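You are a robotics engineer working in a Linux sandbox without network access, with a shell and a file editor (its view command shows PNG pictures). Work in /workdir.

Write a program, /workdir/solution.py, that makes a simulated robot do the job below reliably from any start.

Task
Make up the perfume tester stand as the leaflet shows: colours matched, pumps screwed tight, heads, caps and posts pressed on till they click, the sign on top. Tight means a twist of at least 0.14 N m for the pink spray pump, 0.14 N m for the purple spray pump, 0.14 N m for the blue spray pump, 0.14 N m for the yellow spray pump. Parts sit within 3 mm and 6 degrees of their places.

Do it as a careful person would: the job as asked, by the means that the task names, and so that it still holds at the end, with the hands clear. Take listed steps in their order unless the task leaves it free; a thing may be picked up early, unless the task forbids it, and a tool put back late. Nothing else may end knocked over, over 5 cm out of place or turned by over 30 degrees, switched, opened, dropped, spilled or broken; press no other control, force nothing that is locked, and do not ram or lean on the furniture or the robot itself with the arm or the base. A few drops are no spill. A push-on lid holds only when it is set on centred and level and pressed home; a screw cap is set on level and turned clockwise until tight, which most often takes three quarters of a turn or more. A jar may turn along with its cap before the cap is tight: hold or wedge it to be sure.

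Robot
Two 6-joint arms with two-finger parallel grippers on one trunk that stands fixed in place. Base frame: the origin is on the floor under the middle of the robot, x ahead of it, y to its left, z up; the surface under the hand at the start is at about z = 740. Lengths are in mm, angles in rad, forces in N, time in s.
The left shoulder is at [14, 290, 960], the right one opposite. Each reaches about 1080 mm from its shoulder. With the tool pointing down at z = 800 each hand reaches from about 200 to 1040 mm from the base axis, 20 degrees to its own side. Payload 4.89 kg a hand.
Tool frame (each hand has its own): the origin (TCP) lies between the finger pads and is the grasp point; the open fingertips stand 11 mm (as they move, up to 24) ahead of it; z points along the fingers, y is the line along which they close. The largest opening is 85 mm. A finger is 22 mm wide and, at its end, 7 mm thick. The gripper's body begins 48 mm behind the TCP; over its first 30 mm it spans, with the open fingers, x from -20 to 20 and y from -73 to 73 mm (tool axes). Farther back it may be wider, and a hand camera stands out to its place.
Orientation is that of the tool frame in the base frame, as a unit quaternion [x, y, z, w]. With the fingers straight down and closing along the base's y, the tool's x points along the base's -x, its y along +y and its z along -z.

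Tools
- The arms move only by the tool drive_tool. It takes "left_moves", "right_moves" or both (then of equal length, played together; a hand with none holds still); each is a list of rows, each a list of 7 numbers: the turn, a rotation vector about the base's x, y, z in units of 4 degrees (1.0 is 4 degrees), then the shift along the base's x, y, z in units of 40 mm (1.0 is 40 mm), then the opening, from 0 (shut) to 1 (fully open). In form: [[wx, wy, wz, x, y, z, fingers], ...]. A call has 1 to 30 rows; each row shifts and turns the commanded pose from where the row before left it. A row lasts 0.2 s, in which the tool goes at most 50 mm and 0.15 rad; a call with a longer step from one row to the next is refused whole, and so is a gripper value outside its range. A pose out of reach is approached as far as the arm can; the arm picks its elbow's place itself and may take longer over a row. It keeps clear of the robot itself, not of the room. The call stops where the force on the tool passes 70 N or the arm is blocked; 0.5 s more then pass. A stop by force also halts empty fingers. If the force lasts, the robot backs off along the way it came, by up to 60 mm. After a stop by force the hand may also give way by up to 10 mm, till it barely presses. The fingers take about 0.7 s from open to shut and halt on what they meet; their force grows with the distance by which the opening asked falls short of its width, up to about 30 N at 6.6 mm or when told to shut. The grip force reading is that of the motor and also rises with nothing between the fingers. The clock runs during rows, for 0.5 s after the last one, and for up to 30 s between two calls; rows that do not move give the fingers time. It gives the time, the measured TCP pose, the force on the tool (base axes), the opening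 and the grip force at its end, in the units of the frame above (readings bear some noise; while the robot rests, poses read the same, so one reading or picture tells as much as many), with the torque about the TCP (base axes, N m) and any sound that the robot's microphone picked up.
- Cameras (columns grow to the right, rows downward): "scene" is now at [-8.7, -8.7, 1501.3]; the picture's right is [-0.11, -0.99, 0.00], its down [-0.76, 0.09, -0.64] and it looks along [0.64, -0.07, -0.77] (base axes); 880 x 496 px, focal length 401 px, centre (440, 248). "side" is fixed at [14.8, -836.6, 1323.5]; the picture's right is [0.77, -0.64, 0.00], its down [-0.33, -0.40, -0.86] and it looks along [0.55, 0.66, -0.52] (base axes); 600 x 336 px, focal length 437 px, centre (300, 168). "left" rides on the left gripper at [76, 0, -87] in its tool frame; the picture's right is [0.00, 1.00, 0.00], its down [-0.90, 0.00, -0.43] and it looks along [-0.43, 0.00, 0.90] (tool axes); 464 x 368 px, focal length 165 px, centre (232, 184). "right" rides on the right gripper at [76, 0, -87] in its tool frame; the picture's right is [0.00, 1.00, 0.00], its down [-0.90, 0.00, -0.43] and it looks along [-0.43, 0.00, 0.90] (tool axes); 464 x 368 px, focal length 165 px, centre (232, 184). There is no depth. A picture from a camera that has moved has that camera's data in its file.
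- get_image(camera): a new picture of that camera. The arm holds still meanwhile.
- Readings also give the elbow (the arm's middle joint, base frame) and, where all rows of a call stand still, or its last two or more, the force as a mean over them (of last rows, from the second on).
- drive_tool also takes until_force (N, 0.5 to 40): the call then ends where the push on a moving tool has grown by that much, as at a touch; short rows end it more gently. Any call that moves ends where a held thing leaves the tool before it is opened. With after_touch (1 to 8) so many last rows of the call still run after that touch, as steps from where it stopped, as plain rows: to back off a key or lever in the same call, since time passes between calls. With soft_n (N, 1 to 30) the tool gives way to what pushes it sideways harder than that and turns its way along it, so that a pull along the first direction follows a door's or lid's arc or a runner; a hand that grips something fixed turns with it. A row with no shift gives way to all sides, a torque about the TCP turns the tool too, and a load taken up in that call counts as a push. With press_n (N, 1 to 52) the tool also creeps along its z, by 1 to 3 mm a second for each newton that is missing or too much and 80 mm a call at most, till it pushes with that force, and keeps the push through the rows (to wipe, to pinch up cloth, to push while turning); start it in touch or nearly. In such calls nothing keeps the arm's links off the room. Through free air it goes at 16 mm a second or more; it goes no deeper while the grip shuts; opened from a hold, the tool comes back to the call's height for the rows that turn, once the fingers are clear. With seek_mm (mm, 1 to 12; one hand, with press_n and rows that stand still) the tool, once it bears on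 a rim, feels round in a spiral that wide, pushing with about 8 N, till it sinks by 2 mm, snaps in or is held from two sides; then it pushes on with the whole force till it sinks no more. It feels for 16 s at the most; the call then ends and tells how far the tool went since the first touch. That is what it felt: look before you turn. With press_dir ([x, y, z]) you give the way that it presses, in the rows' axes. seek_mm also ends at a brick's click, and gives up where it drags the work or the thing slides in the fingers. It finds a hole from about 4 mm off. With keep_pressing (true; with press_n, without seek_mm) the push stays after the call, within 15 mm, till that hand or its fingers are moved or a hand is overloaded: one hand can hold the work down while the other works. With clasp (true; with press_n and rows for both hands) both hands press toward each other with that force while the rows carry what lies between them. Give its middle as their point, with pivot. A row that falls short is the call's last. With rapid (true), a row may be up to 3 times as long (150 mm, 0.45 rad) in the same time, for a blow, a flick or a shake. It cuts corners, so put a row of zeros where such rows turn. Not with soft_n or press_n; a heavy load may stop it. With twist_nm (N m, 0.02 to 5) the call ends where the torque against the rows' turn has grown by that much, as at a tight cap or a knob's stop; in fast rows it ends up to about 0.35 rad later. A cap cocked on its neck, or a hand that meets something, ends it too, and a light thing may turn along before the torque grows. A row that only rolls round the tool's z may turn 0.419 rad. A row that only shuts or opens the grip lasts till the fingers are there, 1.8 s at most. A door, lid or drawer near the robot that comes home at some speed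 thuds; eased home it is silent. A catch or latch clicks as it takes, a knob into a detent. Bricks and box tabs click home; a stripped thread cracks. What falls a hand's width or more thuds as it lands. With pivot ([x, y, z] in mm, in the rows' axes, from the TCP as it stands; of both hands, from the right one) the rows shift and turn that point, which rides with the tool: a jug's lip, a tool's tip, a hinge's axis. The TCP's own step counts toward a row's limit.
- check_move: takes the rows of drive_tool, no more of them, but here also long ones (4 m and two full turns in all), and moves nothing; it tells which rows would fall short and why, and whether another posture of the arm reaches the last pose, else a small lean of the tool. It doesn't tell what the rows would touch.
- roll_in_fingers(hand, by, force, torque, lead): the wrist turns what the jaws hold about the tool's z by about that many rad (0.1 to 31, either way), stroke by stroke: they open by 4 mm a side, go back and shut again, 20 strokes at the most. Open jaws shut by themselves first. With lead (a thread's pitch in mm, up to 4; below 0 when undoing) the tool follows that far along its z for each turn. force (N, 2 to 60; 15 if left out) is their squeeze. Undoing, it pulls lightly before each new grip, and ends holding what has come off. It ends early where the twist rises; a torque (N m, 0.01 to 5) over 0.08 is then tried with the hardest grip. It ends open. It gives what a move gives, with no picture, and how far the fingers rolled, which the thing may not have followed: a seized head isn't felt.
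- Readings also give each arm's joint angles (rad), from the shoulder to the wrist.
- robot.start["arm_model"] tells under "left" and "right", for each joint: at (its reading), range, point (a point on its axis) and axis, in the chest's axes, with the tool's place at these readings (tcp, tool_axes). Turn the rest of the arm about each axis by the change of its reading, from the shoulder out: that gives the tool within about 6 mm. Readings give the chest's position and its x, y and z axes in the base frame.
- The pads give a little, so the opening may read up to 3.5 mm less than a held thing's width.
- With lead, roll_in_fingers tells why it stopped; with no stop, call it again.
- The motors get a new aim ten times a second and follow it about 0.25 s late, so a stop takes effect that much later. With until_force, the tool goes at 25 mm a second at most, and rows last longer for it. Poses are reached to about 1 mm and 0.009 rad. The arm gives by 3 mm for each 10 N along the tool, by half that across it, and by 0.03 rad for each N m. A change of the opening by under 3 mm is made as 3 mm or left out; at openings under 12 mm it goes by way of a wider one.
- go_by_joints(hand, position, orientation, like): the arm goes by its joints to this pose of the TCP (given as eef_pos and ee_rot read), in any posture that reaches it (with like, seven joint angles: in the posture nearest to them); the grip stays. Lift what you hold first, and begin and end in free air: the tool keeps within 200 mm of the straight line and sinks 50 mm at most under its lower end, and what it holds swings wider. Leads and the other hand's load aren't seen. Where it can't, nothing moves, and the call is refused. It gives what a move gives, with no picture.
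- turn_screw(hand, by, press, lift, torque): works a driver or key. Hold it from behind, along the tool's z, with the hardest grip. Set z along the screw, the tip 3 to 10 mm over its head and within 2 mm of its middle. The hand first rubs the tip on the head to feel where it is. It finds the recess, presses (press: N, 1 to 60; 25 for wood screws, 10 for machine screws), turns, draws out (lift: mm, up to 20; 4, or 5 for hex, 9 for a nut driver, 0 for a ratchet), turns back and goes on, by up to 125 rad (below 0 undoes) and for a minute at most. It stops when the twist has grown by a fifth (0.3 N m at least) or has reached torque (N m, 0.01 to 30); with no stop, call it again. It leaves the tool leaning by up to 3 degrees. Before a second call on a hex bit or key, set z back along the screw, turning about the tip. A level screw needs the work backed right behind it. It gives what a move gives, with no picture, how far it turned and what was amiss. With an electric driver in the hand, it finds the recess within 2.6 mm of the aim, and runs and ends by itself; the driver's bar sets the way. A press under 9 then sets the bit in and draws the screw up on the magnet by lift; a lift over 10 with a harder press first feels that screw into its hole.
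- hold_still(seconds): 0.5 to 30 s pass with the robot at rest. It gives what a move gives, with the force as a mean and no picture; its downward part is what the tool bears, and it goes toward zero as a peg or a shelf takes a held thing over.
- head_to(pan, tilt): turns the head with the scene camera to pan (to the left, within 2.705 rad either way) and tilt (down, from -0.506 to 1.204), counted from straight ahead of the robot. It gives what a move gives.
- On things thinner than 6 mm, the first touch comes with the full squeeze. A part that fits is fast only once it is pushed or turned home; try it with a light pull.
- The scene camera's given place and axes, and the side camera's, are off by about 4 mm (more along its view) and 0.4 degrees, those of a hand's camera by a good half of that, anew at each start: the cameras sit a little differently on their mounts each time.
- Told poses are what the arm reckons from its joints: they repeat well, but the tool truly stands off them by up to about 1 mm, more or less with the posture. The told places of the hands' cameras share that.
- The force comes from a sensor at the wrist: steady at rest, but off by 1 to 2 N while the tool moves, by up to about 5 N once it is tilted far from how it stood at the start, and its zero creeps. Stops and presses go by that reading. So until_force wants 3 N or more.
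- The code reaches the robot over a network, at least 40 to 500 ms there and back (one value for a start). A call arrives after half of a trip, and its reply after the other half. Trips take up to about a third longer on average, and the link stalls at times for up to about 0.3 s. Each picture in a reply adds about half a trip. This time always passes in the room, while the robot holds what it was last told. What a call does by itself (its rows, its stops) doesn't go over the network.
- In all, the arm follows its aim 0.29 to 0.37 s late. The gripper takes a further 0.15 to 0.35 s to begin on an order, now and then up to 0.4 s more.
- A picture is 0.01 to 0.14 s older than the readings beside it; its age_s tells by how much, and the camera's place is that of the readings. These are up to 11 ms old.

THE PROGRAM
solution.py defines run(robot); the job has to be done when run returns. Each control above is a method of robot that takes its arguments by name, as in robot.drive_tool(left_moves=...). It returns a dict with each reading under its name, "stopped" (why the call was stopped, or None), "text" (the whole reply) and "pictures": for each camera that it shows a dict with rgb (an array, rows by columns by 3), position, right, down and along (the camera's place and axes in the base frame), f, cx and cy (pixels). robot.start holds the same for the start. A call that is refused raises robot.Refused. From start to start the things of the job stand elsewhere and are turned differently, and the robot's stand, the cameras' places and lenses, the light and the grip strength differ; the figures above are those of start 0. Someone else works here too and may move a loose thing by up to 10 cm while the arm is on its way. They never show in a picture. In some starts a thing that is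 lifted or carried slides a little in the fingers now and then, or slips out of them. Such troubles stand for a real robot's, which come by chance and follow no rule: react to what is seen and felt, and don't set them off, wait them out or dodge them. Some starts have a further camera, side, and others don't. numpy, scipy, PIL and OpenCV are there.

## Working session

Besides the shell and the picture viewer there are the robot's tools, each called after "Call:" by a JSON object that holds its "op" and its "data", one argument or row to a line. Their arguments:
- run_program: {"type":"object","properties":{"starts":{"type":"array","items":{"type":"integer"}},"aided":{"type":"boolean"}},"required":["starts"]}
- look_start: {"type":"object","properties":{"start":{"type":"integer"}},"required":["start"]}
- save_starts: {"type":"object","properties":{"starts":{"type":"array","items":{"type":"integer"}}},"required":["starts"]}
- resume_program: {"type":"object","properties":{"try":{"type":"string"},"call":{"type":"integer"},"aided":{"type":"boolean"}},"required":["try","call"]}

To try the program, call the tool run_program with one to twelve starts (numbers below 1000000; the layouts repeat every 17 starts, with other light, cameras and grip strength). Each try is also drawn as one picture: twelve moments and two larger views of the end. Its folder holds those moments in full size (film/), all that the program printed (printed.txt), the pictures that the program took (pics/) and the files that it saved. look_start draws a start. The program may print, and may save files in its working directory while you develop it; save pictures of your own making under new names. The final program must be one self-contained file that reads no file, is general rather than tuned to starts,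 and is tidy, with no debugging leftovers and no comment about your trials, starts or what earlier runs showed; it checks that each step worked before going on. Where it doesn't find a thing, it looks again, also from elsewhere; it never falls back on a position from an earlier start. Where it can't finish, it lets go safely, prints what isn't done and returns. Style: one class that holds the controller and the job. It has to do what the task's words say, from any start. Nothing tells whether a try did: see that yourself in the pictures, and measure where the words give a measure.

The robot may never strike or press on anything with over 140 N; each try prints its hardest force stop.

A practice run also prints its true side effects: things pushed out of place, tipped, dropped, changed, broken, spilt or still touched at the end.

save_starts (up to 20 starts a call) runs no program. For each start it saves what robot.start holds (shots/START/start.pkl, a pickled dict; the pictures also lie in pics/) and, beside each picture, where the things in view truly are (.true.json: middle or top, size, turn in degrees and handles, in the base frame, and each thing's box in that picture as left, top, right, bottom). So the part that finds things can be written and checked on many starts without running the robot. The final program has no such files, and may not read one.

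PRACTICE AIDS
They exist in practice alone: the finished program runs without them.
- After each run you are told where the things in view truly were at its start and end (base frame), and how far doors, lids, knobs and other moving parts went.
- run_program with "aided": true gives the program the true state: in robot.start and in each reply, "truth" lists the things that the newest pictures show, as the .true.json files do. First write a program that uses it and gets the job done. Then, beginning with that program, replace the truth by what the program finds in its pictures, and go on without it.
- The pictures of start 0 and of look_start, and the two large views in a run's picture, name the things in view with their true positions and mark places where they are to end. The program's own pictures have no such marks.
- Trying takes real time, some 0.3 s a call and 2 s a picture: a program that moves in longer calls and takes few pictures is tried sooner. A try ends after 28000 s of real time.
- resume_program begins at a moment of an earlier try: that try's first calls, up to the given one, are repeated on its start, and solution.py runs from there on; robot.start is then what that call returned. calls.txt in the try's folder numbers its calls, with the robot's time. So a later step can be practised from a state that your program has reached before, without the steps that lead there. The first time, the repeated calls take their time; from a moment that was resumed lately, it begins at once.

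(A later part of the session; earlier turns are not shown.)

```bash
cd /workdir && sed -n 1,480p src/c_job.py
```

```text
from b_sight import *
# ---------------------------------------------------------------- the job

SEATING = {  # in the leaflet's order: heights over the seat at the last look, on the rim, surely inside and at rest;
    # the spacing of tries on the rim; the force to feel with and the most that a click may take
    "bottle": Record(gap=48, rim=22, inside=11, rest=0, spacing=2, feel=10, push=0),
    "pump": Record(gap=80, rim=13, inside=11.8, rest=10.5, spacing=1.2, feel=4, push=0),
    "head": Record(gap=45, rim=10, inside=7.8, rest=5.5, spacing=1.2, feel=4, push=30),
    "cap": Record(gap=45, rim=6, inside=3.8, rest=1.5, spacing=1.2, feel=4, push=32),
    "post": Record(gap=42, rim=19.5, inside=15, rest=2, spacing=1.2, feel=5, push=45),
    "sign": Record(gap=45, rim=24, inside=12, rest=0, spacing=1.2, feel=6, push=0)}
RESTS = {"bottle": (0, 90), "pump": (90, 86.5), "head": (0, 90, 180), "cap": (0, 90, 180), "post": (90, 0)}
SYMMETRY = {"bottle": 4, "sign": 2}
LARGE = ("stand", "rack", "block", "sign")
FLAT = (2.5, 2.5, 0, 0, 0, 0.05)
TAPS = np.array(sorted(((x + y % 2 / 2, y * 0.866, 0) for x in range(-4, 5) for y in range(-2, 3)),
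                       key=lambda shift: np.hypot(0.8 * shift[0], shift[1]))[:21])
TWIST = 0.2  # N m, well over what counts as tight
APPROACH = 45
DROP = 6  # the most by which a part may be let go over the table
MARGIN = 25  # from other things while crossing the table
CARRY = 15  # a row's length with a load
CLEAR = 0.43  # the share of a thing's edges that has to be seen where its model has them
TRIES = 16


def cheapest(costs, rows, columns):
    row, column = np.unravel_index(costs.argmin(), costs.shape)
    return rows[row], columns[column]


class Job:
    def __init__(self, robot):
        self.robot, self.reading = robot, robot.start
        self.chance = np.random.default_rng(0)
        self.hands = [self.new_hand(name) for name in HANDS]
        self.greys, self.daring, self.clicked = {}, 0, False
        kinds = [(kind, None) for kind in ("leaflet", *LARGE, "post", "post")]
        kinds += itertools.product(("bottle", "pump", "cap", "head"), COLOURS)
        self.things = [Record(name=f"{colour or 'the'} {kind}", kind=kind, colour=colour, shape=shape_of(kind, colour),
                              frame=None, known=False, upset=False, mounted=False, pressed=False, fast=False,
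                              done=False, tries=0, doubts=0) for kind, colour in kinds]
        self.stand, self.pockets, self.border = self.thing("stand"), {}, None

    def new_hand(self, name):
        start, joints = self.robot.start, self.robot.start["arm_model"][name]
        real = norm(joints["axis"], axis=1) > 0.5
        points, axes, zero, limits = (np.array(joints[key])[real] for key in ("point", "axis", "at", "range"))
        chest, tool = pose(start["chest position"]), pose(joints["tcp"])
        chest[:3, :3], tool[:3, :3] = np.transpose(start["chest axes"]), np.transpose(joints["tool_axes"])
        arm = Record(chest=chest, tool=tool, points=points, axes=unit(axes), zero=zero, limits=limits)
        hand = Record(name=name, side=HANDS[name], arm=arm, sag=0.0, twist=np.eye(4), opening=85, parked=False,
                      held=None, load=None, origin=None, grip=0, goes=0, middles=[0.0])
        hand.aim = self.tool(hand)
        hand.camera = inv(hand.aim) @ view_of(start["pictures"][name]).told
        return hand

    def all_of(self, kind):
        return [thing for thing in self.things if thing.kind == kind]

    def thing(self, kind, colour=None):
        return next(thing for thing in self.all_of(kind) if thing.colour == colour)

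    def around(self, without=()):
        """The things whose places are known, less some."""
        return [thing for thing in self.things if thing.known and all(thing is not other for other in without)]

    def neighbours(self, part, reach):
        """The loose parts that come within reach of a part, the nearest first."""
        tree = cKDTree(placed(part.frame, part.shape.skin))
        gaps = [(tree.query(placed(thing.frame, thing.shape.skin))[0].min(), thing)
                for thing in self.around([part]) if thing.kind in SEATING and not thing.mounted]
        return [thing for gap, thing in sorted(gaps, key=lambda one: one[0]) if gap < reach]

    def column(self, part):
        """A part, and those of its colour that are on the stand."""
        return [part] + [one for one in self.things if one.mounted and part.colour and one.colour == part.colour]

    def holder(self, part):
        return next((hand for hand in self.hands if hand.held is part), None)

    def seat_of(self, part):
        """The pose in which a part is to end."""
        if part.kind == "post":
            return self.stand.frame @ pose((*POST_HOLES[part is self.all_of("post")[0]], 30))
        if part.kind == "sign":
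            return self.stand.frame @ pose((0, POST_HOLES[0][1], 145.3))
        height = {"bottle": 8, "pump": 80, "head": 108, "cap": 98.7}[part.kind]
        return self.stand.frame @ pose((*self.pockets[part.colour], height))

    def put(self, thing, frame):
        """Notes a thing's pose. What is mounted moves with the stand."""
        if thing is self.stand:
            for part in self.things:
                if part.mounted:
                    part.frame = frame @ inv(thing.frame) @ part.frame
        thing.frame, thing.known = frame, True

    def lose(self, part):
        part.known = part.mounted = part.pressed = part.fast = part.done = False
        part.upset = True

    # ------------------------------------------------------------ moving

    def tool(self, hand):
        turn = Rotation.from_quat(self.reading[hand.name + "_ee_rot"]).as_rotvec()
        return pose(self.reading[hand.name + "_eef_pos"] + UP * hand.sag, turn)

    def width(self, hand):
        return self.reading[hand.name + "_gripper_width"]

    def drive(self, hand, *targets, pace=45, rest=0, **options):
        """Moves through poses in straight lines. Tells whether a touch, if one was asked for, ended the move.

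        Rows count from the commanded pose, which can't be read. So hand.aim keeps its account, and is drawn
        toward the readings after moves that are long enough for the arm to have followed them closely.
        """
        rows, step = [], np.zeros(3)
        for target in targets:
            step, turn = step_between(hand.aim, target)
            count = int(np.ceil(max(norm(step) / pace, norm(turn) / 0.14, 1e-3)))
            rows += [np.r_[np.degrees(turn) / 4 / count, step / 40 / count, hand.opening / 85].tolist()] * count
            hand.aim = target
        rows += [[0.0] * 6 + [hand.opening / 85]] * rest
        for first in range(0, len(rows), 30):
            self.reading = self.robot.drive_tool(**{hand.name + "_moves": rows[first:first + 30]}, **options)
            self.clicked |= "snap" in self.reading["text"] or "click" in self.reading["text"]
            if "out of reach" in self.reading["text"]:
                raise RuntimeError("the arm doesn't get there")
            if stopped := self.reading["stopped"]:
                break
        shift, turn = step_between(hand.aim, self.tool(hand))
        if stopped and "as was asked" not in stopped:
            raise RuntimeError(stopped)
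        if stopped:
            hand.aim = nudged(hand.aim, unit(step) * (shift @ unit(step)))
        elif norm(step) > 3.5:
            hand.aim = nudged(hand.aim, shift / 2, turn / 2)
        return bool(stopped)

    def set_fingers(self, hand, opening):
        hand.opening = min(opening, 85)
        self.drive(hand, rest=2)

    def cloud(self, without=()):
        skins = [placed(thing.frame, thing.shape.skin) for thing in self.around(without)]
        return cKDTree(np.vstack([np.zeros((1, 3))] + skins), balanced_tree=False)

    def room(self, tools, skin, without=()):
        """For each tool pose, the least gap from points that ride with it to the things around, up to 30 mm.

        Some slack is taken off for the points far behind the TCP, which stray more.
        """
        gaps = self.cloud(without).query(placed(tools, skin), distance_upper_bound=38)[0]
        return np.minimum((gaps + 0.04 * np.minimum(skin[:, 2], 0)).min(1), 30)

    def skyline(self, points):
        """The height of what stands near each of some points. A thing that is lost may stand anywhere."""
        def cells(places):
            return tuple(np.moveaxis(np.clip(places[..., :2] / 5 + (0, 200), 0, 399).astype(int), -1, 0))

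        lost = [thing.shape for thing in self.things[1:] if not (thing.known or self.holder(thing))]
        tops = np.full((400, 400), TABLE + max((np.ptp(shape.corners[:, 2]) for shape in lost), default=0))
        cloud = self.cloud().data
        np.maximum.at(tops, cells(cloud), cloud[:, 2])
        return cv2.dilate(tops, cv2.getStructuringElement(cv2.MORPH_ELLIPSE, (MARGIN // 5 * 2 + 1,) * 2))[cells(points)]

    def inland(self, points):
        """How far points lie within the part of the table on which the things were found."""
        return -(points[..., :2] @ self.border[:, :2].T + self.border[:, 2]).max(-1)

    def skin_of(self, hand):
        """Points on a hand and on what it holds, in the tool frame."""
        skins = [gripper(round(opening)).skin for opening in (self.width(hand), hand.opening)]
        return np.vstack([skins[0], placed(hand.load, hand.held.shape.skin[::4]) if hand.held else skins[1]])

    def strain(self, hand, tools, without=()):
        """For each pose, how awkward it is for the arm: infinite out of reach or if the wrist would hit something."""
        angles, reached = arm_angles(hand.arm, tools)
        joints = arm_chain(hand.arm, angles)[1]
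        wrist = np.stack([drawn_back(tools, 242)[:, :3, 3], joints[:, 4], joints[:, 3],
                          0.75 * joints[:, 3] + 0.25 * joints[:, 2]], 1)
        gaps = np.minimum(self.cloud(without).query(wrist, distance_upper_bound=100)[0], wrist[..., 2] - TABLE).min(1)
        ahead, own_side = np.hstack([wrist, tools[:, None, :3, 3]]).T[:2] * [[[1]], [[hand.side]]]
        free = ((np.hypot(ahead, own_side) > 195) & (np.hypot(ahead - 60, own_side + 420) > 400)
                & (-380 < own_side) & (own_side < 800))
        cost = (3 * ramp(gaps, 100, 72) + 2 * ramp(abs(angles[:, 5]), 1.8, 3) + 2 * ramp(angles[:, 2], 0.9, 0.3)
                + 4 * ramp(abs(angles[:, 4] - np.pi / 2), 0.8, 1.5) + 2 * ramp(own_side[-1], 0, -400))
        return np.where(reached & (gaps > 72) & free.all(0), cost, np.inf)

    def travel(self, hand, target):
        """Goes to a pose with the other hand out of the way."""
        for other in self.hands:
            if other is not hand and not other.parked:
                self.park(other)
        self.cross(hand, target)

    def cross(self, hand, target):
        """Goes over all things to a pose, turning the way that the joints do. A load is carried gently."""
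        hand.parked, ends, pace = False, np.array([hand.aim, target]), CARRY if hand.held else 45
        angles = arm_angles(hand.arm, ends)[0]
        turns = arm_chain(hand.arm, np.linspace(*angles, 21))[0]
        sweep = 20 * max(norm(step_between(*pair)[1]) for pair in zip(turns, turns[1:]))
        count = 2 + int(max(norm(step_between(*ends)[0]) / (pace - 1), sweep / 0.135))
        line = arm_chain(hand.arm, np.linspace(*angles, count))[0]
        line[:, :3, 3] = np.linspace(*ends[:, :3, 3], count)
        way = hand.held and self.low_way(hand, line) or self.high_way(hand, line)
        self.drive(hand, *way, target, pace=pace, rest=1)
        if norm(step_between(self.tool(hand), target)[0]) > 2:
            hand.aim = self.tool(hand)
            self.drive(hand, target, rest=1)

    def high_way(self, hand, line):
        """A line of poses raised over all things, and drawn in where the arm would be stretched straight."""
        floor = TABLE + (100 if all(post.known or self.holder(post) for post in self.all_of("post")) else 200)
        way, skin = line.copy(), self.skin_of(hand)
        for height in np.arange(floor, 1200, 20):
            way[:, :3, 3] = np.maximum(line[:, :3, 3], (-np.inf, -np.inf, height))
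            for _ in range(8):
                if not (stretched := arm_angles(hand.arm, way)[0][:, 2] < 0.2).any():
                    break
                way[stretched, 0, 3] -= 10
            if placed(way, skin)[..., 2].min() > floor and self.room(way, skin).min() > MARGIN:
                break
        return list(way)

    def low_way(self, hand, line):
        """A line of poses, bent and raised so that the load keeps low and off the table's edges; or None.

        What falls from high up bounces and rolls far.
        """
        share, steps = np.linspace(0, 1, len(line))[:, None], np.arange(len(line))
        bends = np.array(list(itertools.product(*[range(-120, 121, 40)] * 2, [0])))
        ways = nudged(np.tile(line, (len(bends), 1, 1, 1)), bends[:, None] * 4 * share * (1 - share))
        points = placed(ways, self.skin_of(hand)[::2])
        least = ways[..., 2, 3] + (self.skyline(points) + MARGIN - points[..., 2]).max(2)
        least[:, [0, -1]] = np.maximum(least[:, [0, -1]], line[[0, -1], 2, 3])
        ways[..., 2, 3] = (least[:, None] - 1.5 * CARRY * np.maximum(abs(steps - steps[:, None]) - 1, 0)).max(2)
        track = placed(ways @ hand.load, hand.held.shape.middle)[:, :, 0]
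        risk = (track[..., 2] - TABLE) * (1 + ramp(self.inland(track), 60, -60) * 4)
        costs = (risk[:, 1:] * (norm(np.diff(track, axis=1), axis=2) + 5)).sum(1)
        return next((list(way) for way in ways[np.argsort(costs)[:12]]
                     if np.isfinite(self.strain(hand, way)).all()), None)

    def park(self, hand):
        self.cross(hand, nudged(DOWN, (330, 600 * hand.side, 1080), UP * 0.5 * hand.side))
        hand.parked = True

    # ------------------------------------------------------------ seeing

    def look(self, hand=None):
        """A picture from a hand's camera or, without a hand, from the head's."""
        name = hand.name if hand else "scene"
        view = view_of(self.robot.get_image(camera=name)["pictures"][name])
        view.hand = hand
        wipe(view)
        if hand:
            self.align(view)
            view.tool = nudged(view.told @ inv(hand.camera), UP * hand.sag)
            draw(view, gripper(round(self.width(hand))), view.tool)
            view.hand_depth = view.depth
            if hand.held:
                hand.held.frame = view.tool @ hand.load
        grey, greys = table_colour(view), self.greys.setdefault(name, [])
        if grey is not None:
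            greys.append(grey)
        sort_colours(view, np.median(greys, 0) if greys else np.full(3, 90.0))
        return view

    def align(self, view):
        if view.hand:
            view.frame = nudged(view.told @ view.hand.twist, UP * view.hand.sag)

    def compose(self, views, without=()):
        """Enters all known and held things in the views, less some."""
        held = [hand.held for hand in self.hands if hand.held and all(hand.held is not other for other in without)]
        for view in views:
            wipe(view)
            for thing in self.around(without) + held:
                draw(view, thing.shape, thing.frame)

    def rests(self, thing, upset):
        """The ways in which a thing may rest on the table. Unless it was upset, only the first is expected."""
        frames = np.array([pitched(angle) for angle in RESTS.get(thing.kind, [0])[:None if upset else 1]])
        return nudged(frames, np.outer(TABLE - bottom_of(thing.shape, frames), UP))

    def upheld(self, thing, frames):
        """The poses, those over the stand raised on to its top."""
        if not (thing.upset and self.stand.known):
            return frames
        middles = placed(inv(self.stand.frame) @ frames, thing.shape.middle)[:, 0]
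        levels = TABLE + 30 * (abs(middles[:, :2]) < (145, 66)).all(1)
        return nudged(frames, np.outer(levels - bottom_of(thing.shape, frames), UP))

    def berths(self, thing):
        """The poses that a thing would have in the holes of its holder."""
        kind, holes, top = {"pump": ("rack", RACK_HOLES, 64), "post": ("block", BLOCK_HOLES, 25.5)}.get(
            thing.kind, (None, None, None))
        if kind and self.thing(kind).known:
            return self.thing(kind).frame @ pose([(*hole, top) for hole in holes])
        return []

    def search(self, thing, views, reach=np.inf):
        """The pose of a thing that fits the views' colours best, within reach of its last place, and its match."""
        rests = self.rests(thing, thing.upset)
        if thing.upset:
            rests = np.vstack([rests, nudged(rests, UP * 30)])
        frames = guesses_for(views, thing.shape, rests, self.chance)
        allowed = (abs(frames[:, :2, 3] - (700, 0)) < (420, 750)).all(1)
        if thing.kind == "leaflet":
            allowed &= frames[:, 0, 0] > 0.9
        if thing.frame is not None:
            allowed &= norm(frames[:, :2, 3] - thing.frame[:2, 3], axis=1) < reach
        match, stride = matcher(views, thing.shape), np.ptp(thing.shape.corners, axis=0).max() / 12 + 2
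        found = [(None, -1)]
        if allowed.any():
            found.append(climb(match, thing.shape, frames[allowed][:1500], self.chance, stride))
        if len(berths := self.berths(thing)):
            frame, score = climb(match, thing.shape, berths, self.chance, 2)
            found.append((frame, score + 0.1))
        return max(found, key=lambda one: one[1])

    def spot(self, things, views, reach=np.inf):
        """Finds things that look alike. Each order is tried, as the first one found takes its pixels from the rest."""
        trials = []
        for order in itertools.permutations(things):
            trial, copies = [], [copy.copy(view) for view in views]
            for view in copies:
                view.depth, view.spent = view.depth.copy(), copy.deepcopy(view.spent)
            for thing in order:
                frame, score = self.search(thing, copies, reach)
                if score > 0.12:
                    trial.append((thing, frame, score))
                    for view in copies:
                        draw(view, thing.shape, frame)
            trials.append(trial)
        for thing, frame, _ in max(trials, key=lambda trial: sum(score for *_, score in trial)):
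            self.put(thing, frame)
            if thing.kind in LARGE:
                self.measure(thing, [view for view in views if view.hand], (4, 4, 0, 0, 0, 0.05))
            for view in views:
                draw(view, thing.shape, thing.frame)

    def spot_missing(self, views, reach=np.inf):
        """Searches the views for the things whose places aren't known, but for those that may have fallen over."""
        self.compose(views)
        for thing in self.things[1:]:
            if not (thing.known or thing.upset or self.holder(thing)):
                twins = [self.thing("cap", thing.colour)] if thing.kind == "pump" else []
                self.spot([thing] + [twin for twin in twins if not (twin.known or twin.upset or self.holder(twin))],
                          [view for view in views if view.hand or thing.kind in LARGE], reach)

    def measure(self, thing, views, spread):
        """Corrects a thing's pose by its edges in views composed without it. Gives the share of edge confirmed."""
        change, support = fit_body(views, [thing], spread, pose(thing.frame[:3, 3]))
        if support > 0.35:
            self.put(thing, change @ thing.frame)
        return support

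    def best_fit(self, part, views, starts, pivot=None):
        """Fits a part by its edges in views composed without it. Each start is a pose, its spread and a bonus.

        Gives the best pose, with the share of edge confirmed and the match of the colours there.
        """
        match, fits = matcher(views, part.shape), []
        for frame, spread, bonus in starts:
            change, support = fit_body(views, [Record(shape=part.shape, frame=frame)], spread,
                                       pose(placed(frame, part.shape.middle)[0]) if pivot is None else pivot)
            colour = match((change @ frame)[None])[0][0]
            merit = bonus + support + 0.3 * colour
            fits.append(Record(frame=change @ frame, support=support, colour=colour, merit=merit))
        return max(fits, key=lambda fit: fit.merit)

    def refresh(self, views, reach):
        """Notes which loose things have left their places, as far as the views show, and looks for them in reach."""
        self.compose(views)
        for thing in self.around([self.thing("leaflet")]):
            (score,), (share,) = matcher(views, thing.shape, drawn=True)(thing.frame[None])
            if share > 0.45 and score < -0.6 and not thing.mounted:
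                thing.known = False
        self.spot_missing(views, reach)

    def sweep(self, hand, stations):
        """Pictures from the stations or from a little above them, as far as the hand gets there."""
        views, hand.opening = [], 0 if hand.held else 85
        for tool in stations:
            tools = pose(np.outer(np.arange(6) * 25, UP)) @ tool
            usable = np.isfinite(self.strain(hand, tools)) & (self.room(tools, self.skin_of(hand)) > 25)
            if usable.any():
                self.travel(hand, tools[usable][0])
                views.append(self.look(hand))
        return views

    def survey(self, shift=(0, 0, 0)):
        """Pictures of the whole table."""
        views = []
        for hand, lanes in zip(self.hands, ((400, 80), (-560, -250))):
            places = [(x, lanes[0], 990) for x in (500, 680, 860)] + [(x, lanes[1], 990) for x in (860, 680, 500)]
            views += self.sweep(hand, pose(np.add(places, shift)) @ DOWN)
        return views

    def circle_round(self, place, z):
        """Pictures of a place from all sides."""
        centre = np.clip(place[:2], (400, -680), (920, 600))
        stations = pose((*centre, z)) @ spun(np.radians([-135, -45, 45, 135])) @ pose((-90, 0, 0)) @ DOWN
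        return self.sweep(self.hands[int(place[1] < -50)], stations)

    def calibrate(self, hand):
        """Finds how the camera truly sits on the hand, and the hand's error in height, from views of the stand."""
        stand, (x, y) = self.stand, self.stand.frame[:2, 3]
        bearing = np.arctan2(y - 420 * hand.side, x - 60) + 0.2 * hand.side
        sides = (-135, 0, 20), (-45, 0, 20), (-45, 35, 80), (45, 35, 80), (45, 0, 20), (135, 0, 20)
        views = self.sweep(hand, [pose((x, y, 950), UP * (bearing + np.radians(yaw))) @ pose((out, 0, 0))
                                  @ pitched(180 + lean) for yaw, lean, out in sides])
        self.compose(views, [stand])
        self.put(stand, climb(matcher(views, stand.shape), stand.shape, stand.frame[None], self.chance, 5)[0])

        def scenes(numbers):
            frame = nudged(stand.frame, numbers[6:9], UP * numbers[9])
            return [(view, stand.shape, inv(view.frame @ pose(numbers[:3], numbers[3:6])) @ frame) for view in views]

        numbers, support = fit_edges(scenes, (4, 4, 6, 0.01, 0.01, 0.01, 4, 4, 2, 0.02), (5, 4, 3, 2, 1.5, 1.5))
        if len(views) < 2 or support < 0.6:
            raise RuntimeError("the stand isn't seen clearly")
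        hand.twist, hand.sag = hand.twist @ pose(numbers[:3], numbers[3:6]), hand.sag - numbers[8]
        hand.aim = nudged(hand.aim, -UP * numbers[8])
        self.put(stand, nudged(stand.frame, numbers[6:9] * (1, 1, 0), UP * numbers[9]))
        return views

    def read_tags(self, views):
        """Gives each colour the pocket with its tag."""
        votes, tags = 0.0, placed(self.stand.frame, np.c_[TAGS, np.full(len(TAGS), 30)])
        for view in views:
            pixels, inside = lookup(view, placed(inv(view.frame), tags))
            votes += np.array([view.maps[colour][pixels] * inside for colour in COLOURS], float)
        order = max(itertools.permutations(range(len(TAGS))), key=lambda order: np.trace(votes[:, order]))
        self.pockets = {colour: POCKETS[index] for colour, index in zip(COLOURS, order)}

    def get_bearings(self, shift):
        """Finds the stand, checks the cameras against it, and finds all else."""
        for thing in self.things:
            thing.known, thing.frame = False, None
        for hand in self.hands:
            self.park(hand)
        views = [self.look()]
        self.spot([self.thing("leaflet")], views)
        views += self.survey((shift, shift, 0))
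        self.compose(views)
        self.spot([self.stand], views)
        if not self.stand.known:
            raise RuntimeError("the stand isn't found")
        close = [view for hand in self.hands[::-1] for view in self.calibrate(hand)]
        for view in views + close:
            self.align(view)
        self.read_tags(close)
        self.spot_missing(views + close[::3])
        self.border = ConvexHull(self.cloud().data[1:, :2]).equations

    def locate(self, thing):
        """Looks for a thing that isn't where it was: first around its last place, then over the whole table."""
        last = thing.frame
        for shift in (None, (0, 0, 0), (60, 110, 20))[last is None:]:
            views = self.survey(shift) if shift else self.circle_round(last[:3, 3], 960)
            self.refresh(views, np.inf if shift else 300)
            if thing is not self.stand and not (thing.known and self.examine(thing)):
                self.spot_fallen(thing, views)
            if thing.known:
                return
        thing.frame = last
        raise RuntimeError("it isn't found")

    def fit_on_seat(self, part, views, seat):
        """Fits a part that is thought to be on a seat, at whatever height. Gives None if it isn't there."""
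        self.compose(views, [part])
        heights = np.arange(0, SEATING[part.kind].rim + 3, 3)
        starts = [(nudged(seat, UP * height), (0.5, 0.5, 1.5, 0, 0, 0.01), -height / 400) for height in heights]
        starts += [(frame, (1.5, 1.5, 1.5, 0.08, 0.08, 0.01), bonus - 0.08) for frame, _, bonus in starts[1:]]
        fit = self.best_fit(part, views, starts)
        return fit.frame if min(fit.support, fit.merit) > CLEAR + 0.12 else None
```

```bash
cd /workdir && sed -n 481,956p src/c_job.py
```

```text
    def spot_fallen(self, part, views):
        """Looks for a part on its seat, then lying anyhow. A guess that proves wrong has used up its pixels."""
        frame = self.fit_on_seat(part, views, self.seat_of(part))
        part.upset = frame is None
        if frame is not None:
            part.frame, part.known, part.mounted = frame, True, True
            return
        for _ in range(3):
            self.spot([part], views)
            if part.known and self.examine(part):
                return

    def examine(self, part):
        """Finds from close by how a part rests, which may be askew. Tells whether it is truly there."""
        shape, middle = part.shape, placed(part.frame, part.shape.middle)[0]
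        views = self.circle_round(middle, middle[2] + 125)
        self.compose(views, [part])
        match, frames = matcher(views, shape), [part.frame]
        for rest in spins(24) @ self.rests(part, True)[:, None]:
            rest = nudged(rest, (middle - placed(rest, shape.middle)[:, 0]) * (1, 1, 0))
            frames.append(climb(match, shape, self.upheld(part, rest), self.chance, 4)[0])
        frames += [pose(place) @ spun(np.pi) @ pose(-place) @ frame for frame in frames if abs(frame[2, 2]) < 0.5
                   for place in placed(frame, shape.middle)]
        fit = self.best_fit(part, views, [(frame, spread, bonus + 0.04 * (frame[2, 2] > 0.9)) for frame in frames
                                          for spread, bonus in ((FLAT, 0), ((3, 3, 3, 0.15, 0.15, 0.1), -0.08))])
        part.frame, part.known = fit.frame, min(fit.support, fit.merit) > CLEAR
        if part.kind in ("head", "cap"):
            part.doubts = 1 if fit.frame[2, 2] > 0.9 else 2
        return part.known

    # ------------------------------------------------------------ grasping

    def rate(self, tools, opening, without, hands, drop=0):
        """For each hand and pose, a cost for reach and for room on the way in.

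        The table may stop the fingers short of a pose by as much as their load may drop.
        """
        shape, costs = gripper(round(opening)), np.full((len(hands), len(tools)), np.inf)
        usable = np.flatnonzero((tools[:, 2, 2] < 0.1) & (abs(tools[:, 2, 1]) < 0.52))
        usable = usable[bottom_of(shape, tools[usable]) > TABLE + 0.9 - drop]
        gaps = np.full(len(usable), np.inf)
        for back in (0, 20, APPROACH, 70, 100):
            gaps = np.minimum(gaps, self.room(drawn_back(tools[usable], back), shape.skin, without))
            usable, gaps = usable[gaps > 2.5], gaps[gaps > 2.5]
            if not len(usable):
                break
        else:
            both = np.vstack([tools[usable], drawn_back(tools[usable], 100)])
            costs[:, usable] = [self.strain(hand, both, without).reshape(2, -1).max(0) for hand in hands]
            costs[:, usable] += 6 * ramp(gaps, 9, 2.5) + 2 * ramp(gaps, 22, 9) + 8 * abs(tools[usable, 2, 1])
        return costs + self.daring * self.chance.random(costs.shape)

    def turned(self, part, frames):
        """The poses together with those that look the same for this part."""
        return (np.reshape(frames, (-1, 1, 4, 4)) @ spins(SYMMETRY.get(part.kind, 24))).reshape(-1, 4, 4)

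    def plan(self, errands, direct, least=np.inf):
        """The cheapest way to take a part to its seat or, if not direct, to a spare place; None if none costs less.

        Each errand is a part, all of one kind, and the pose that it is taken from.
        """
        best, goals_of = None, self.seat_of if direct else self.spare_places
        errands = [(part, frame, self.turned(part, goals_of(part))) for part, frame in errands]
        for hold, (part, frame, goals) in itertools.product(holds_for(errands[0][0].kind), errands):
            if least < hold.cost + 1 + part.tries or direct and not hold.seats:
                continue
            grasps, opening = self.turned(part, frame) @ hold.tool, hold.width + 8
            costs = self.rate(grasps, opening, [part], self.hands) + [[0.7 * hand.parked] for hand in self.hands]
            costs += hold.cost + part.tries + self.daring * self.chance.random()
            if costs.min() < least:
                costs += self.rate(goals @ hold.tool, opening, self.column(part), self.hands, DROP).min(1)[:, None]
            if costs.min() < least:
                least, (hand, grasp) = costs.min(), cheapest(costs, self.hands, grasps)
                best = Record(cost=least, direct=direct, part=part, frame=frame, hand=hand, hold=hold, grasp=grasp)
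        return best

    def spare_places(self, part):
        """Some poses in which a part could rest on the table, clear of all else and of the edges."""
        rests = self.rests(part, True)[{"pump": slice(1, 2), "post": slice(1)}.get(part.kind, slice(2))]
        frames = (pose(self.chance.uniform((500, -400, 0), (850, 400, 0), (300, 3)))
                  @ spun(self.chance.uniform(0, 2 * np.pi, 300)) @ rests[np.arange(300) % len(rests)])
        points = placed(frames, part.shape.skin[::10])
        gaps = np.minimum(self.cloud([part]).query(points)[0], self.inland(points) + 50).min(1)
        return frames[np.argsort(-np.minimum(gaps, 60), kind="stable")[:16]]

    def sight(self, part, hand):
        """Measures a loose part and its neighbours from close by. Tells whether it is still about where it was."""
        view, before = self.look(hand), part.frame
        self.compose([view], [part])
        coloured = climb(matcher([view], part.shape), part.shape, before[None], self.chance, 3.5)[0]
        fit = self.best_fit(part, [view], [(before, FLAT, 0.1), (coloured, FLAT, 0)])
        part.known = fit.support > 0.3 and fit.colour > -0.35 and fit.support + fit.colour > 0.3
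        if part.known:
            part.frame = fit.frame
        self.refresh([view], 130)
        for other in self.neighbours(part, 40):
            self.compose([view], [other])
            self.measure(other, [view], FLAT)
        return part.known and norm(part.frame[:3, 3] - before[:3, 3]) < 10

    def fetch(self, plan):
        """Takes a part as planned, looking twice on the way in, and lifts it."""
        part, hand, hold = plan.part, plan.hand, plan.hold
        hand.opening = hold.width + 8
        self.travel(hand, drawn_back(plan.grasp, 100))
        for legs in ([(90, 10), (30, 5)], [(25, 5), (5, 5), (0, 2)]):
            if not self.sight(part, hand):
                raise RuntimeError("it has moved")
            grasps = part.frame @ spins(SYMMETRY.get(part.kind, 720)) @ hold.tool
            grasp = grasps[np.argmax((grasps[:, :3, :3] * plan.grasp[:3, :3]).sum((1, 2)))]
            if self.room(drawn_back(grasp, np.arange(0, 90, 15)), self.skin_of(hand), [part]).min() < 1.2:
                raise RuntimeError("something is in the way")
            for back, pace in legs:
                if self.drive(hand, drawn_back(grasp, back), pace=pace, rest=1, until_force=5) and back:
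                    self.lose(part)
                    raise RuntimeError("the fingers met something")
        self.set_fingers(hand, 0)
        if not -4 < self.width(hand) - hold.width < 1.5:
            self.lose(part)
            raise RuntimeError("the fingers missed it")
        shift, turn = step_between(np.eye(4), inv(self.tool(hand)) @ grasp)
        hand.load = pose((shift[0], np.median(hand.middles), shift[2]), turn * (0, 1, 0)) @ inv(hold.tool)
        hand.held, hand.origin, part.known = part, self.tool(hand) @ hand.load, False
        hand.grip, hand.goes = self.width(hand), 2 * plan.direct
        self.measure_load(hand, self.look(hand), carried=False)
        hand.middles.append((hand.load @ hold.tool)[1, 3])
        self.drive(hand, nudged(hand.aim, UP * 30), pace=10)

    def measure_load(self, hand, view, carried=True):
        """Finds how the held part sits in the fingers, where it may have slid down. Tells whether that is clear.

        Sideways it lies in the middle between the pads, which gets better known with each part taken.
        """
        part, pivot = hand.held, view.tool @ pose(UP * 15)
        if self.width(hand) < 2:
            raise RuntimeError("it has slipped out")
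        level = unit(np.cross(pivot[:3, 1], UP))
        pivot[:3, :3] = np.transpose([level, pivot[:3, 1], np.cross(level, pivot[:3, 1])])
        shifts = (0.3, 0.3, 0.4) if carried else (1, max(1 / len(hand.middles), 0.3), 0.4)
        starts = [(part.frame, (*shifts, 0.003, 0.003, 0.003), 0.06)]
        starts += [(nudged(part.frame, -UP * slide), (0.3, 0.3, 1.5, 0.003, 0.005, 0.003), -slide / 1000)
                   for slide in range(3, 39 * carried, 3)]
        self.compose([view], [part])
        fit = self.best_fit(part, [view], starts, pivot)
        if fit.support > CLEAR:
            part.frame, hand.load = fit.frame, inv(view.tool) @ fit.frame
        return fit.support > CLEAR or fit.colour > 0.3

    def goal_for(self, hand, goal):
        """The goal, turned as the held part allows so that it is handiest; or None if it can't be reached."""
        goals = self.turned(hand.held, goal)
        costs = self.rate(goals @ inv(hand.load), self.width(hand) + 8, self.column(hand.held), [hand], DROP)
        return goals[costs.argmin()] if np.isfinite(costs).any() else None

    def release(self, hand):
        """Lets go of what the hand holds, and draws back."""
        if hand.held:
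            self.put(hand.held, self.tool(hand) @ hand.load)
        hand.held = None
        if not hand.opening:
            self.set_fingers(hand, round(self.width(hand)) + 9)
        self.drive(hand, drawn_back(hand.aim, APPROACH), pace=15, rest=1)

    def set_down(self, hand):
        """Puts the held part down where it is handy to take anew or, failing that, back where it was."""
        part = hand.held
        goals = [self.goal_for(hand, place) for _ in range(2) for place in self.spare_places(part)]
        goals = [goal for goal in goals if goal is not None][:12] or [hand.origin]
        onward = self.plan([(part, goal) for goal in goals], True)
        goal = onward.frame if onward else goals[0]
        self.travel(hand, nudged(goal, UP * 60) @ inv(hand.load))
        self.measure_load(hand, self.look(hand))
        for height, pace in ((50, 10), (10, 5), (-12, 1.5)):
            if self.drive(hand, nudged(goal, UP * height) @ inv(hand.load), pace=pace, until_force=4):
                break
        self.release(hand)
        part.frame, part.upset = goal, True

    def ways_out(self, part):
        """The shifts along which a part is free to slide to where it has more room, the best first."""
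        points = placed(part.frame, part.shape.skin[::len(part.shape.skin) // 60])
        shifts = (spun(self.chance.random()) @ spins(24))[:, None, :3, 0] * np.geomspace(12, 120, 8)[:, None]
        moved = points + shifts[:, :, None]
        struck = np.any([within(placed(inv(thing.frame), moved.reshape(-1, 3)), thing.shape.bodies, -2)
                         for thing in self.around([part])], 0).reshape(moved.shape[:3]).any(2)
        room = np.minimum(self.cloud([part]).query(moved)[0], np.minimum(self.inland(moved) + 50, 35)).mean(2)
        free = struck.cumsum(1) == 0
        return shifts[free][np.argsort((norm(shifts, axis=2) / 15 - room)[free])]

    def plan_shove(self, part):
        """A hand, the pose of its shut fingers behind a part, and the shift that pushes the part into the open."""
        points = placed(part.frame, part.shape.skin)
        middle, bottom = points.mean(0), points[:, 2].min()
        stances = np.array([pose((0, aside, bottom - middle[2] + 3 + abs(lean) / 6)) @ spin @ pitched(180 + lean)
                            for aside in (0, 8, -8) for spin in spins(4) for lean in range(-40, 41, 20)])
        for shift in self.ways_out(part)[:80]:
            frame = pose(middle, UP * np.arctan2(shift[1], shift[0]))
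            along, across, _ = placed(inv(frame), points).T
            tools = drawn_back(frame @ pose((along[abs(across) < 16].min() - 20, 0, 0)) @ stances, fingertip(0))
            costs, shift = self.rate(tools, 0, [], self.hands), shift + 10 * unit(shift)
            for share in np.linspace(1, 0, int(norm(shift) / 15), endpoint=False):
                if (usable := np.isfinite(costs).any(0)).any():
                    costs[:, usable] += self.rate(nudged(tools[usable], shift * share), 0, [part], self.hands)
            if np.isfinite(costs).any():
                return *cheapest(costs, self.hands, tools), shift
        raise RuntimeError("there is no way to take it")

    def shove(self, part):
        """Gently pushes a part that can't be taken where it lies. It is to be looked for afterwards."""
        hand, tool, shift = self.plan_shove(part)
        hand.opening = 0
        self.travel(hand, drawn_back(tool, 100))
        self.lose(part)
        if not self.drive(hand, tool, pace=5, rest=1, until_force=5):
            self.drive(hand, nudged(tool, shift), pace=4, rest=1, until_force=5)
            self.drive(hand, nudged(hand.aim, -5 * unit(shift)), pace=5)
        self.drive(hand, drawn_back(hand.aim, APPROACH), pace=15, rest=1)

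    # ------------------------------------------------------------ assembling

    def sight_seat(self, view, part):
        """Measures the stand and what a part goes on to, as far as they are in view. Gives the part's seat."""
        self.compose([view], [self.stand])
        fit = self.best_fit(self.stand, [view], [
            (self.stand.frame @ pose((x, y, 0)), (1.5, 1.5, 0, 0, 0, 0.005), -0.1 * bool(x or y))
            for x, y in ((0, 0), (3, 0), (-3, 0), (0, 3), (0, -3))])
        if fit.support > CLEAR:
            self.put(self.stand, fit.frame)
        elif len(edges_in(view, self.stand.shape, inv(view.frame) @ self.stand.frame)) > 20:
            self.stand.known = False
            raise RuntimeError("the stand isn't where it was")
        kinds = {"pump": ["bottle"], "head": ["pump"], "cap": ["pump", "head"]}.get(part.kind, [])
        below, seat = [self.thing(kind, part.colour) for kind in kinds], self.seat_of(part)
        self.compose([view], below)
        change, support = fit_body([view], below, (0.6, 0.6, 0, 0, 0, 0), pose(seat[:3, 3]))
        if below and support < 0.3 and not part.mounted:
            self.lose(below[-1])
            raise RuntimeError(f"the {below[-1].kind} isn't there")
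        return change @ seat if support > 0.35 else seat

    def height(self, hand, seat):
        """How high the held part is over a seat."""
        return (self.tool(hand) @ hand.load - seat)[2, 3]

    def lower(self, hand, seat):
        """Lowers the held part toward a seat until it rests on something. Gives its height over the seat."""
        seating, start = SEATING[hand.held.kind], self.height(hand, seat)
        near = seating.rim + 3
        legs = [(start - 4, 4, 4), (near, 4, seating.feel)] if start > near + 8 else [(near, 4, 4)]
        for height, pace, force in legs + [(seating.rest - 4, 1.2, seating.feel)]:
            if self.drive(hand, nudged(seat, UP * height) @ inv(hand.load), pace=pace, rest=1, until_force=force):
                break
        return self.height(hand, seat)

    def feel_in(self, hand, seat):
        """Lowers the held part into a seat and gives its height. From the rim it is tried a little to the side."""
        seating, heights = SEATING[hand.held.kind], []
        shifts = TAPS * seating.spacing + 0.3 * min(self.daring, 1) * self.chance.uniform(-1, 1, 3) * (1, 1, 0)
        for shift in shifts:
            heights.append(self.lower(hand, seat @ pose(shift)))
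            if not seating.inside < heights[-1] < seating.rim + 6:
                return heights[-1]
            self.drive(hand, nudged(hand.aim, UP * (seating.rim + 7 - heights[-1])))
        return self.lower(hand, seat @ pose(shifts[np.argmin(heights)]))

    def reconsider(self, hand, z):
        """Which end of a fallen head or cap is open is hard to see, so every other failure reverses that guess.

        The part rests at height z, however far it has slid in the fingers.
        """
        part, tool = hand.held, self.tool(hand)
        part.doubts += 1
        if part.doubts % 2:
            reverse = pose(2 * part.shape.middle[0]) @ DOWN
            hand.load = inv(tool) @ at_height(tool @ hand.load, z) @ reverse
            hand.origin, hand.goes = hand.origin @ reverse, 0
            raise RuntimeError("it may be the wrong way up")

    def insert(self, hand, seat):
        """Sets the held part on its seat, pushes it on if it is to click, and lets go."""
        part, seating = hand.held, SEATING[hand.held.kind]
        spin, self.clicked = inv(self.seat_of(part)) @ seat, False
        hand.goes -= 1
        self.travel(hand, nudged(seat, UP * (seating.gap + 10)) @ inv(hand.load))
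        for last in (False, True):
            view = self.look(hand)
            if not self.measure_load(hand, view) or abs(self.width(hand) - hand.grip) > 3:
                raise RuntimeError("it sits askew in the fingers")
            seat = self.sight_seat(view, part) @ spin
            if not last:
                self.drive(hand, nudged(seat, UP * seating.gap) @ inv(hand.load), rest=1)
        height = self.feel_in(hand, seat)
        inside = height < max(seating.inside, seating.rest + 5)
        if inside and seating.push:
            self.push(hand, height + 1, seating.push)
        if part.doubts and not self.clicked:
            self.reconsider(hand, seat[2, 3] + height)
        if not inside:
            raise RuntimeError("it doesn't go in")
        part.mounted, part.upset = True, False
        part.fast = part.pressed = self.clicked if seating.push else part.kind != "pump"
        self.release(hand)
        part.frame = nudged(self.seat_of(part) @ spin, UP * seating.rest * (not part.fast))

    def push(self, hand, depth, force):
        """Pushes down until it clicks, the force is reached or the depth is used up. Tells whether it clicked."""
        start = hand.aim
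        for step in np.arange(3, depth + force / 2.3, 3):
            if self.clicked or self.reading[hand.name + "_ft_force"][2] > force:
                break
            self.drive(hand, nudged(start, UP * -step), pace=1)
        self.drive(hand, nudged(hand.aim, UP * max(self.tool(hand)[2, 3] - hand.aim[2, 3], 0)))
        return self.clicked

    def proud(self, part):
        """How high a mounted part stands over its seat."""
        return (part.frame - self.seat_of(part))[2, 3]

    def inspect(self, part, hand):
        """Looks at a mounted part and notes its height. Gives its seat, and whether the part is seen there."""
        view = self.look(hand)
        seat = self.sight_seat(view, part)
        if (frame := self.fit_on_seat(part, [view], seat)) is not None:
            part.frame = at_height(self.seat_of(part), frame[2, 3])
        return seat, frame is not None

    def from_above(self, part, tips, opening):
        """Brings a hand over a mounted part. Gives the hand, and its pose with the tips that high over the seat."""
        holds = spins(24) @ pose(UP * (tips + fingertip(opening))) @ DOWN
        frame = at_height(self.seat_of(part), part.frame[2, 3])
        costs = self.rate(frame @ holds, opening, self.column(part), self.hands)
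        if np.isinf(costs).all():
            raise RuntimeError("there is no room over it")
        hand, hold = cheapest(costs + [[2 * hand.parked] for hand in self.hands], self.hands, holds)
        hand.opening = opening
        self.travel(hand, drawn_back(frame @ hold, APPROACH))
        tool = self.inspect(part, hand)[0] @ hold
        self.drive(hand, drawn_back(tool, APPROACH - 15 + self.proud(part)), pace=10, rest=1)
        return hand, tool

    def press(self, part):
        """Presses a part home with the shut fingertips, which also feel whether it is there and how high it stands.

        One that is down but silent after two full presses is home, too. One that stays high is to be set on anew.
        """
        seating, self.clicked = SEATING[part.kind], False
        hand, tool = self.from_above(part, part.shape.corners[:, 2].max(), 0)
        for back, pace in ((max(self.proud(part), seating.rest) + 5, 5), (-8, 1.2)):
            if self.drive(hand, drawn_back(tool, back), pace=pace, until_force=5):
                break
        if (self.tool(hand) - tool)[2, 3] < -4:
            self.lose(part)
            raise RuntimeError("it isn't on its seat")
        self.push(hand, 8, 50 if seating.push else 15)
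        height = (self.tool(hand) - tool)[2, 3]
        part.frame, part.mounted = nudged(self.seat_of(part), UP * height), height < 4
        part.fast, part.pressed = part.mounted and (self.clicked or part.pressed or not seating.push), part.mounted
        self.drive(hand, drawn_back(tool, APPROACH + height), pace=15, rest=1)

    def screw(self, pump):
        """Turns a pump down until the twist is well over what counts as tight, and checks that it sits low."""
        hand, tool = self.from_above(pump, 4, 42)
        if self.drive(hand, drawn_back(tool, max(self.proud(pump), 0)), pace=4, rest=1, until_force=6):
            raise RuntimeError("the fingers met something")
        self.set_fingers(hand, 0)
        if abs(self.width(hand) - 28.5) > 3:
            self.lose(pump)
            raise RuntimeError("the fingers missed it")
        for _ in range(5):
            self.reading = self.robot.roll_in_fingers(hand=hand.name, by=8, force=30, torque=TWIST, lead=3)
            if tight := "torque asked" in (self.reading["stopped"] or ""):
                pump.frame = self.seat_of(pump)
                break
        hand.aim = self.tool(hand)
        self.set_fingers(hand, 44)
        self.release(hand)
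        self.inspect(pump, hand)
        pump.fast = tight and self.proud(pump) < 3.5

    def finish(self, part, hand):
        """Makes a mounted part fast, unless the hand that is still over it has done so and sees it at home."""
        if not (part.fast and hand and self.inspect(part, hand)[1] and self.proud(part) < 3.5):
            (self.screw if part.kind == "pump" else self.press)(part)
        if not part.fast:
            raise RuntimeError("it isn't fast yet")
        part.frame, part.done = self.seat_of(part), True

    def advance(self, part, plan):
        """Takes a part on from the state that it is in. What else is taken or held is put down out of the way."""
        if not self.stand.known:
            return self.locate(self.stand)
        if plan:
            self.fetch(plan)
        hand = next((hand for hand in self.hands if hand.held), None)
        if hand:
            seat = self.goal_for(hand, self.seat_of(part)) if hand.held is part and hand.goes else None
            if seat is None:
                return self.set_down(hand)
            self.insert(hand, seat)
        elif not part.known:
            return self.locate(part)
        elif not part.mounted:
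            return self.shove(part)
        self.finish(part, hand)

    def choose(self, parts):
        """The part to work on next and, if something is to be taken, the plan for that.

        A part goes straight to its seat or, if that is awkward, by way of a spare place. If it can't be taken at
        all, a neighbour is moved aside.
        """
        begun = list(filter(self.holder, parts)) + [part for part in parts if part.mounted or not part.known]
        if begun or not self.stand.known or any(hand.held for hand in self.hands):
            return (begun + parts)[0], None
        errands = [(part, part.frame) for part in parts]
        if plan := self.plan(errands, True):
            relay = not plan.part.upset and self.plan([(plan.part, plan.frame)], False, plan.cost - 7)
            return plan.part, relay or plan
        if plan := self.plan(errands, False):
            return plan.part, plan
        part = min(parts, key=lambda part: part.tries)
        others = [] if part.upset and part.tries % 3 else self.neighbours(part, 70)
        plans = (self.plan([(other, other.frame)], False) for other in others)
        return part, next(filter(None, plans), None)

    def recover(self):
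        """After a trouble: notes a lost load, and opens and draws back the empty hands."""
        for hand in self.hands:
            hand.aim = self.tool(hand)
            if hand.held:
                self.drive(hand, rest=3)
            if hand.held and self.width(hand) < 2:
                hand.held.frame = hand.aim @ hand.load
                self.lose(hand.held)
                hand.held = None
            if not (hand.parked or hand.held):
                self.release(hand)

    def attempt(self, name, action, *arguments):
        """Does something, and gets clear again if it goes wrong. Tells whether it went well."""
        try:
            action(*arguments)
            return True
        except (RuntimeError, self.robot.Refused) as trouble:
            print(f"{name}: {trouble}")
        for _ in range(2):
            with contextlib.suppress(RuntimeError, self.robot.Refused):
                self.recover()
                break
        return False

    def undone(self):
        return [part for kind in SEATING for part in self.all_of(kind) if not part.done]

    def due(self):
        """The parts of the leaflet's first unfinished step that are still worth a try."""
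        undone = self.undone()
        return [part for part in undone if part.kind == undone[0].kind and part.tries < TRIES]

    def run(self):
        ready = any(self.attempt("the table", self.get_bearings, shift) for shift in (0, 20, -20))
        while ready and (parts := self.due()):
            self.daring = min(part.tries for part in parts) / 2
            part, plan = self.choose(parts)
            self.attempt(part.name, self.advance, part, plan)
            part.tries += 1
        for hand in self.hands:
            if hand.held:
                self.attempt(hand.held.name, self.set_down, hand)
            self.attempt("the hands", self.park, hand)
        left = ", ".join(part.name for part in self.undone())
        print(f"Not done: {left}" if left else "The stand is made up.")


def run(robot):
    Job(robot).run()
```

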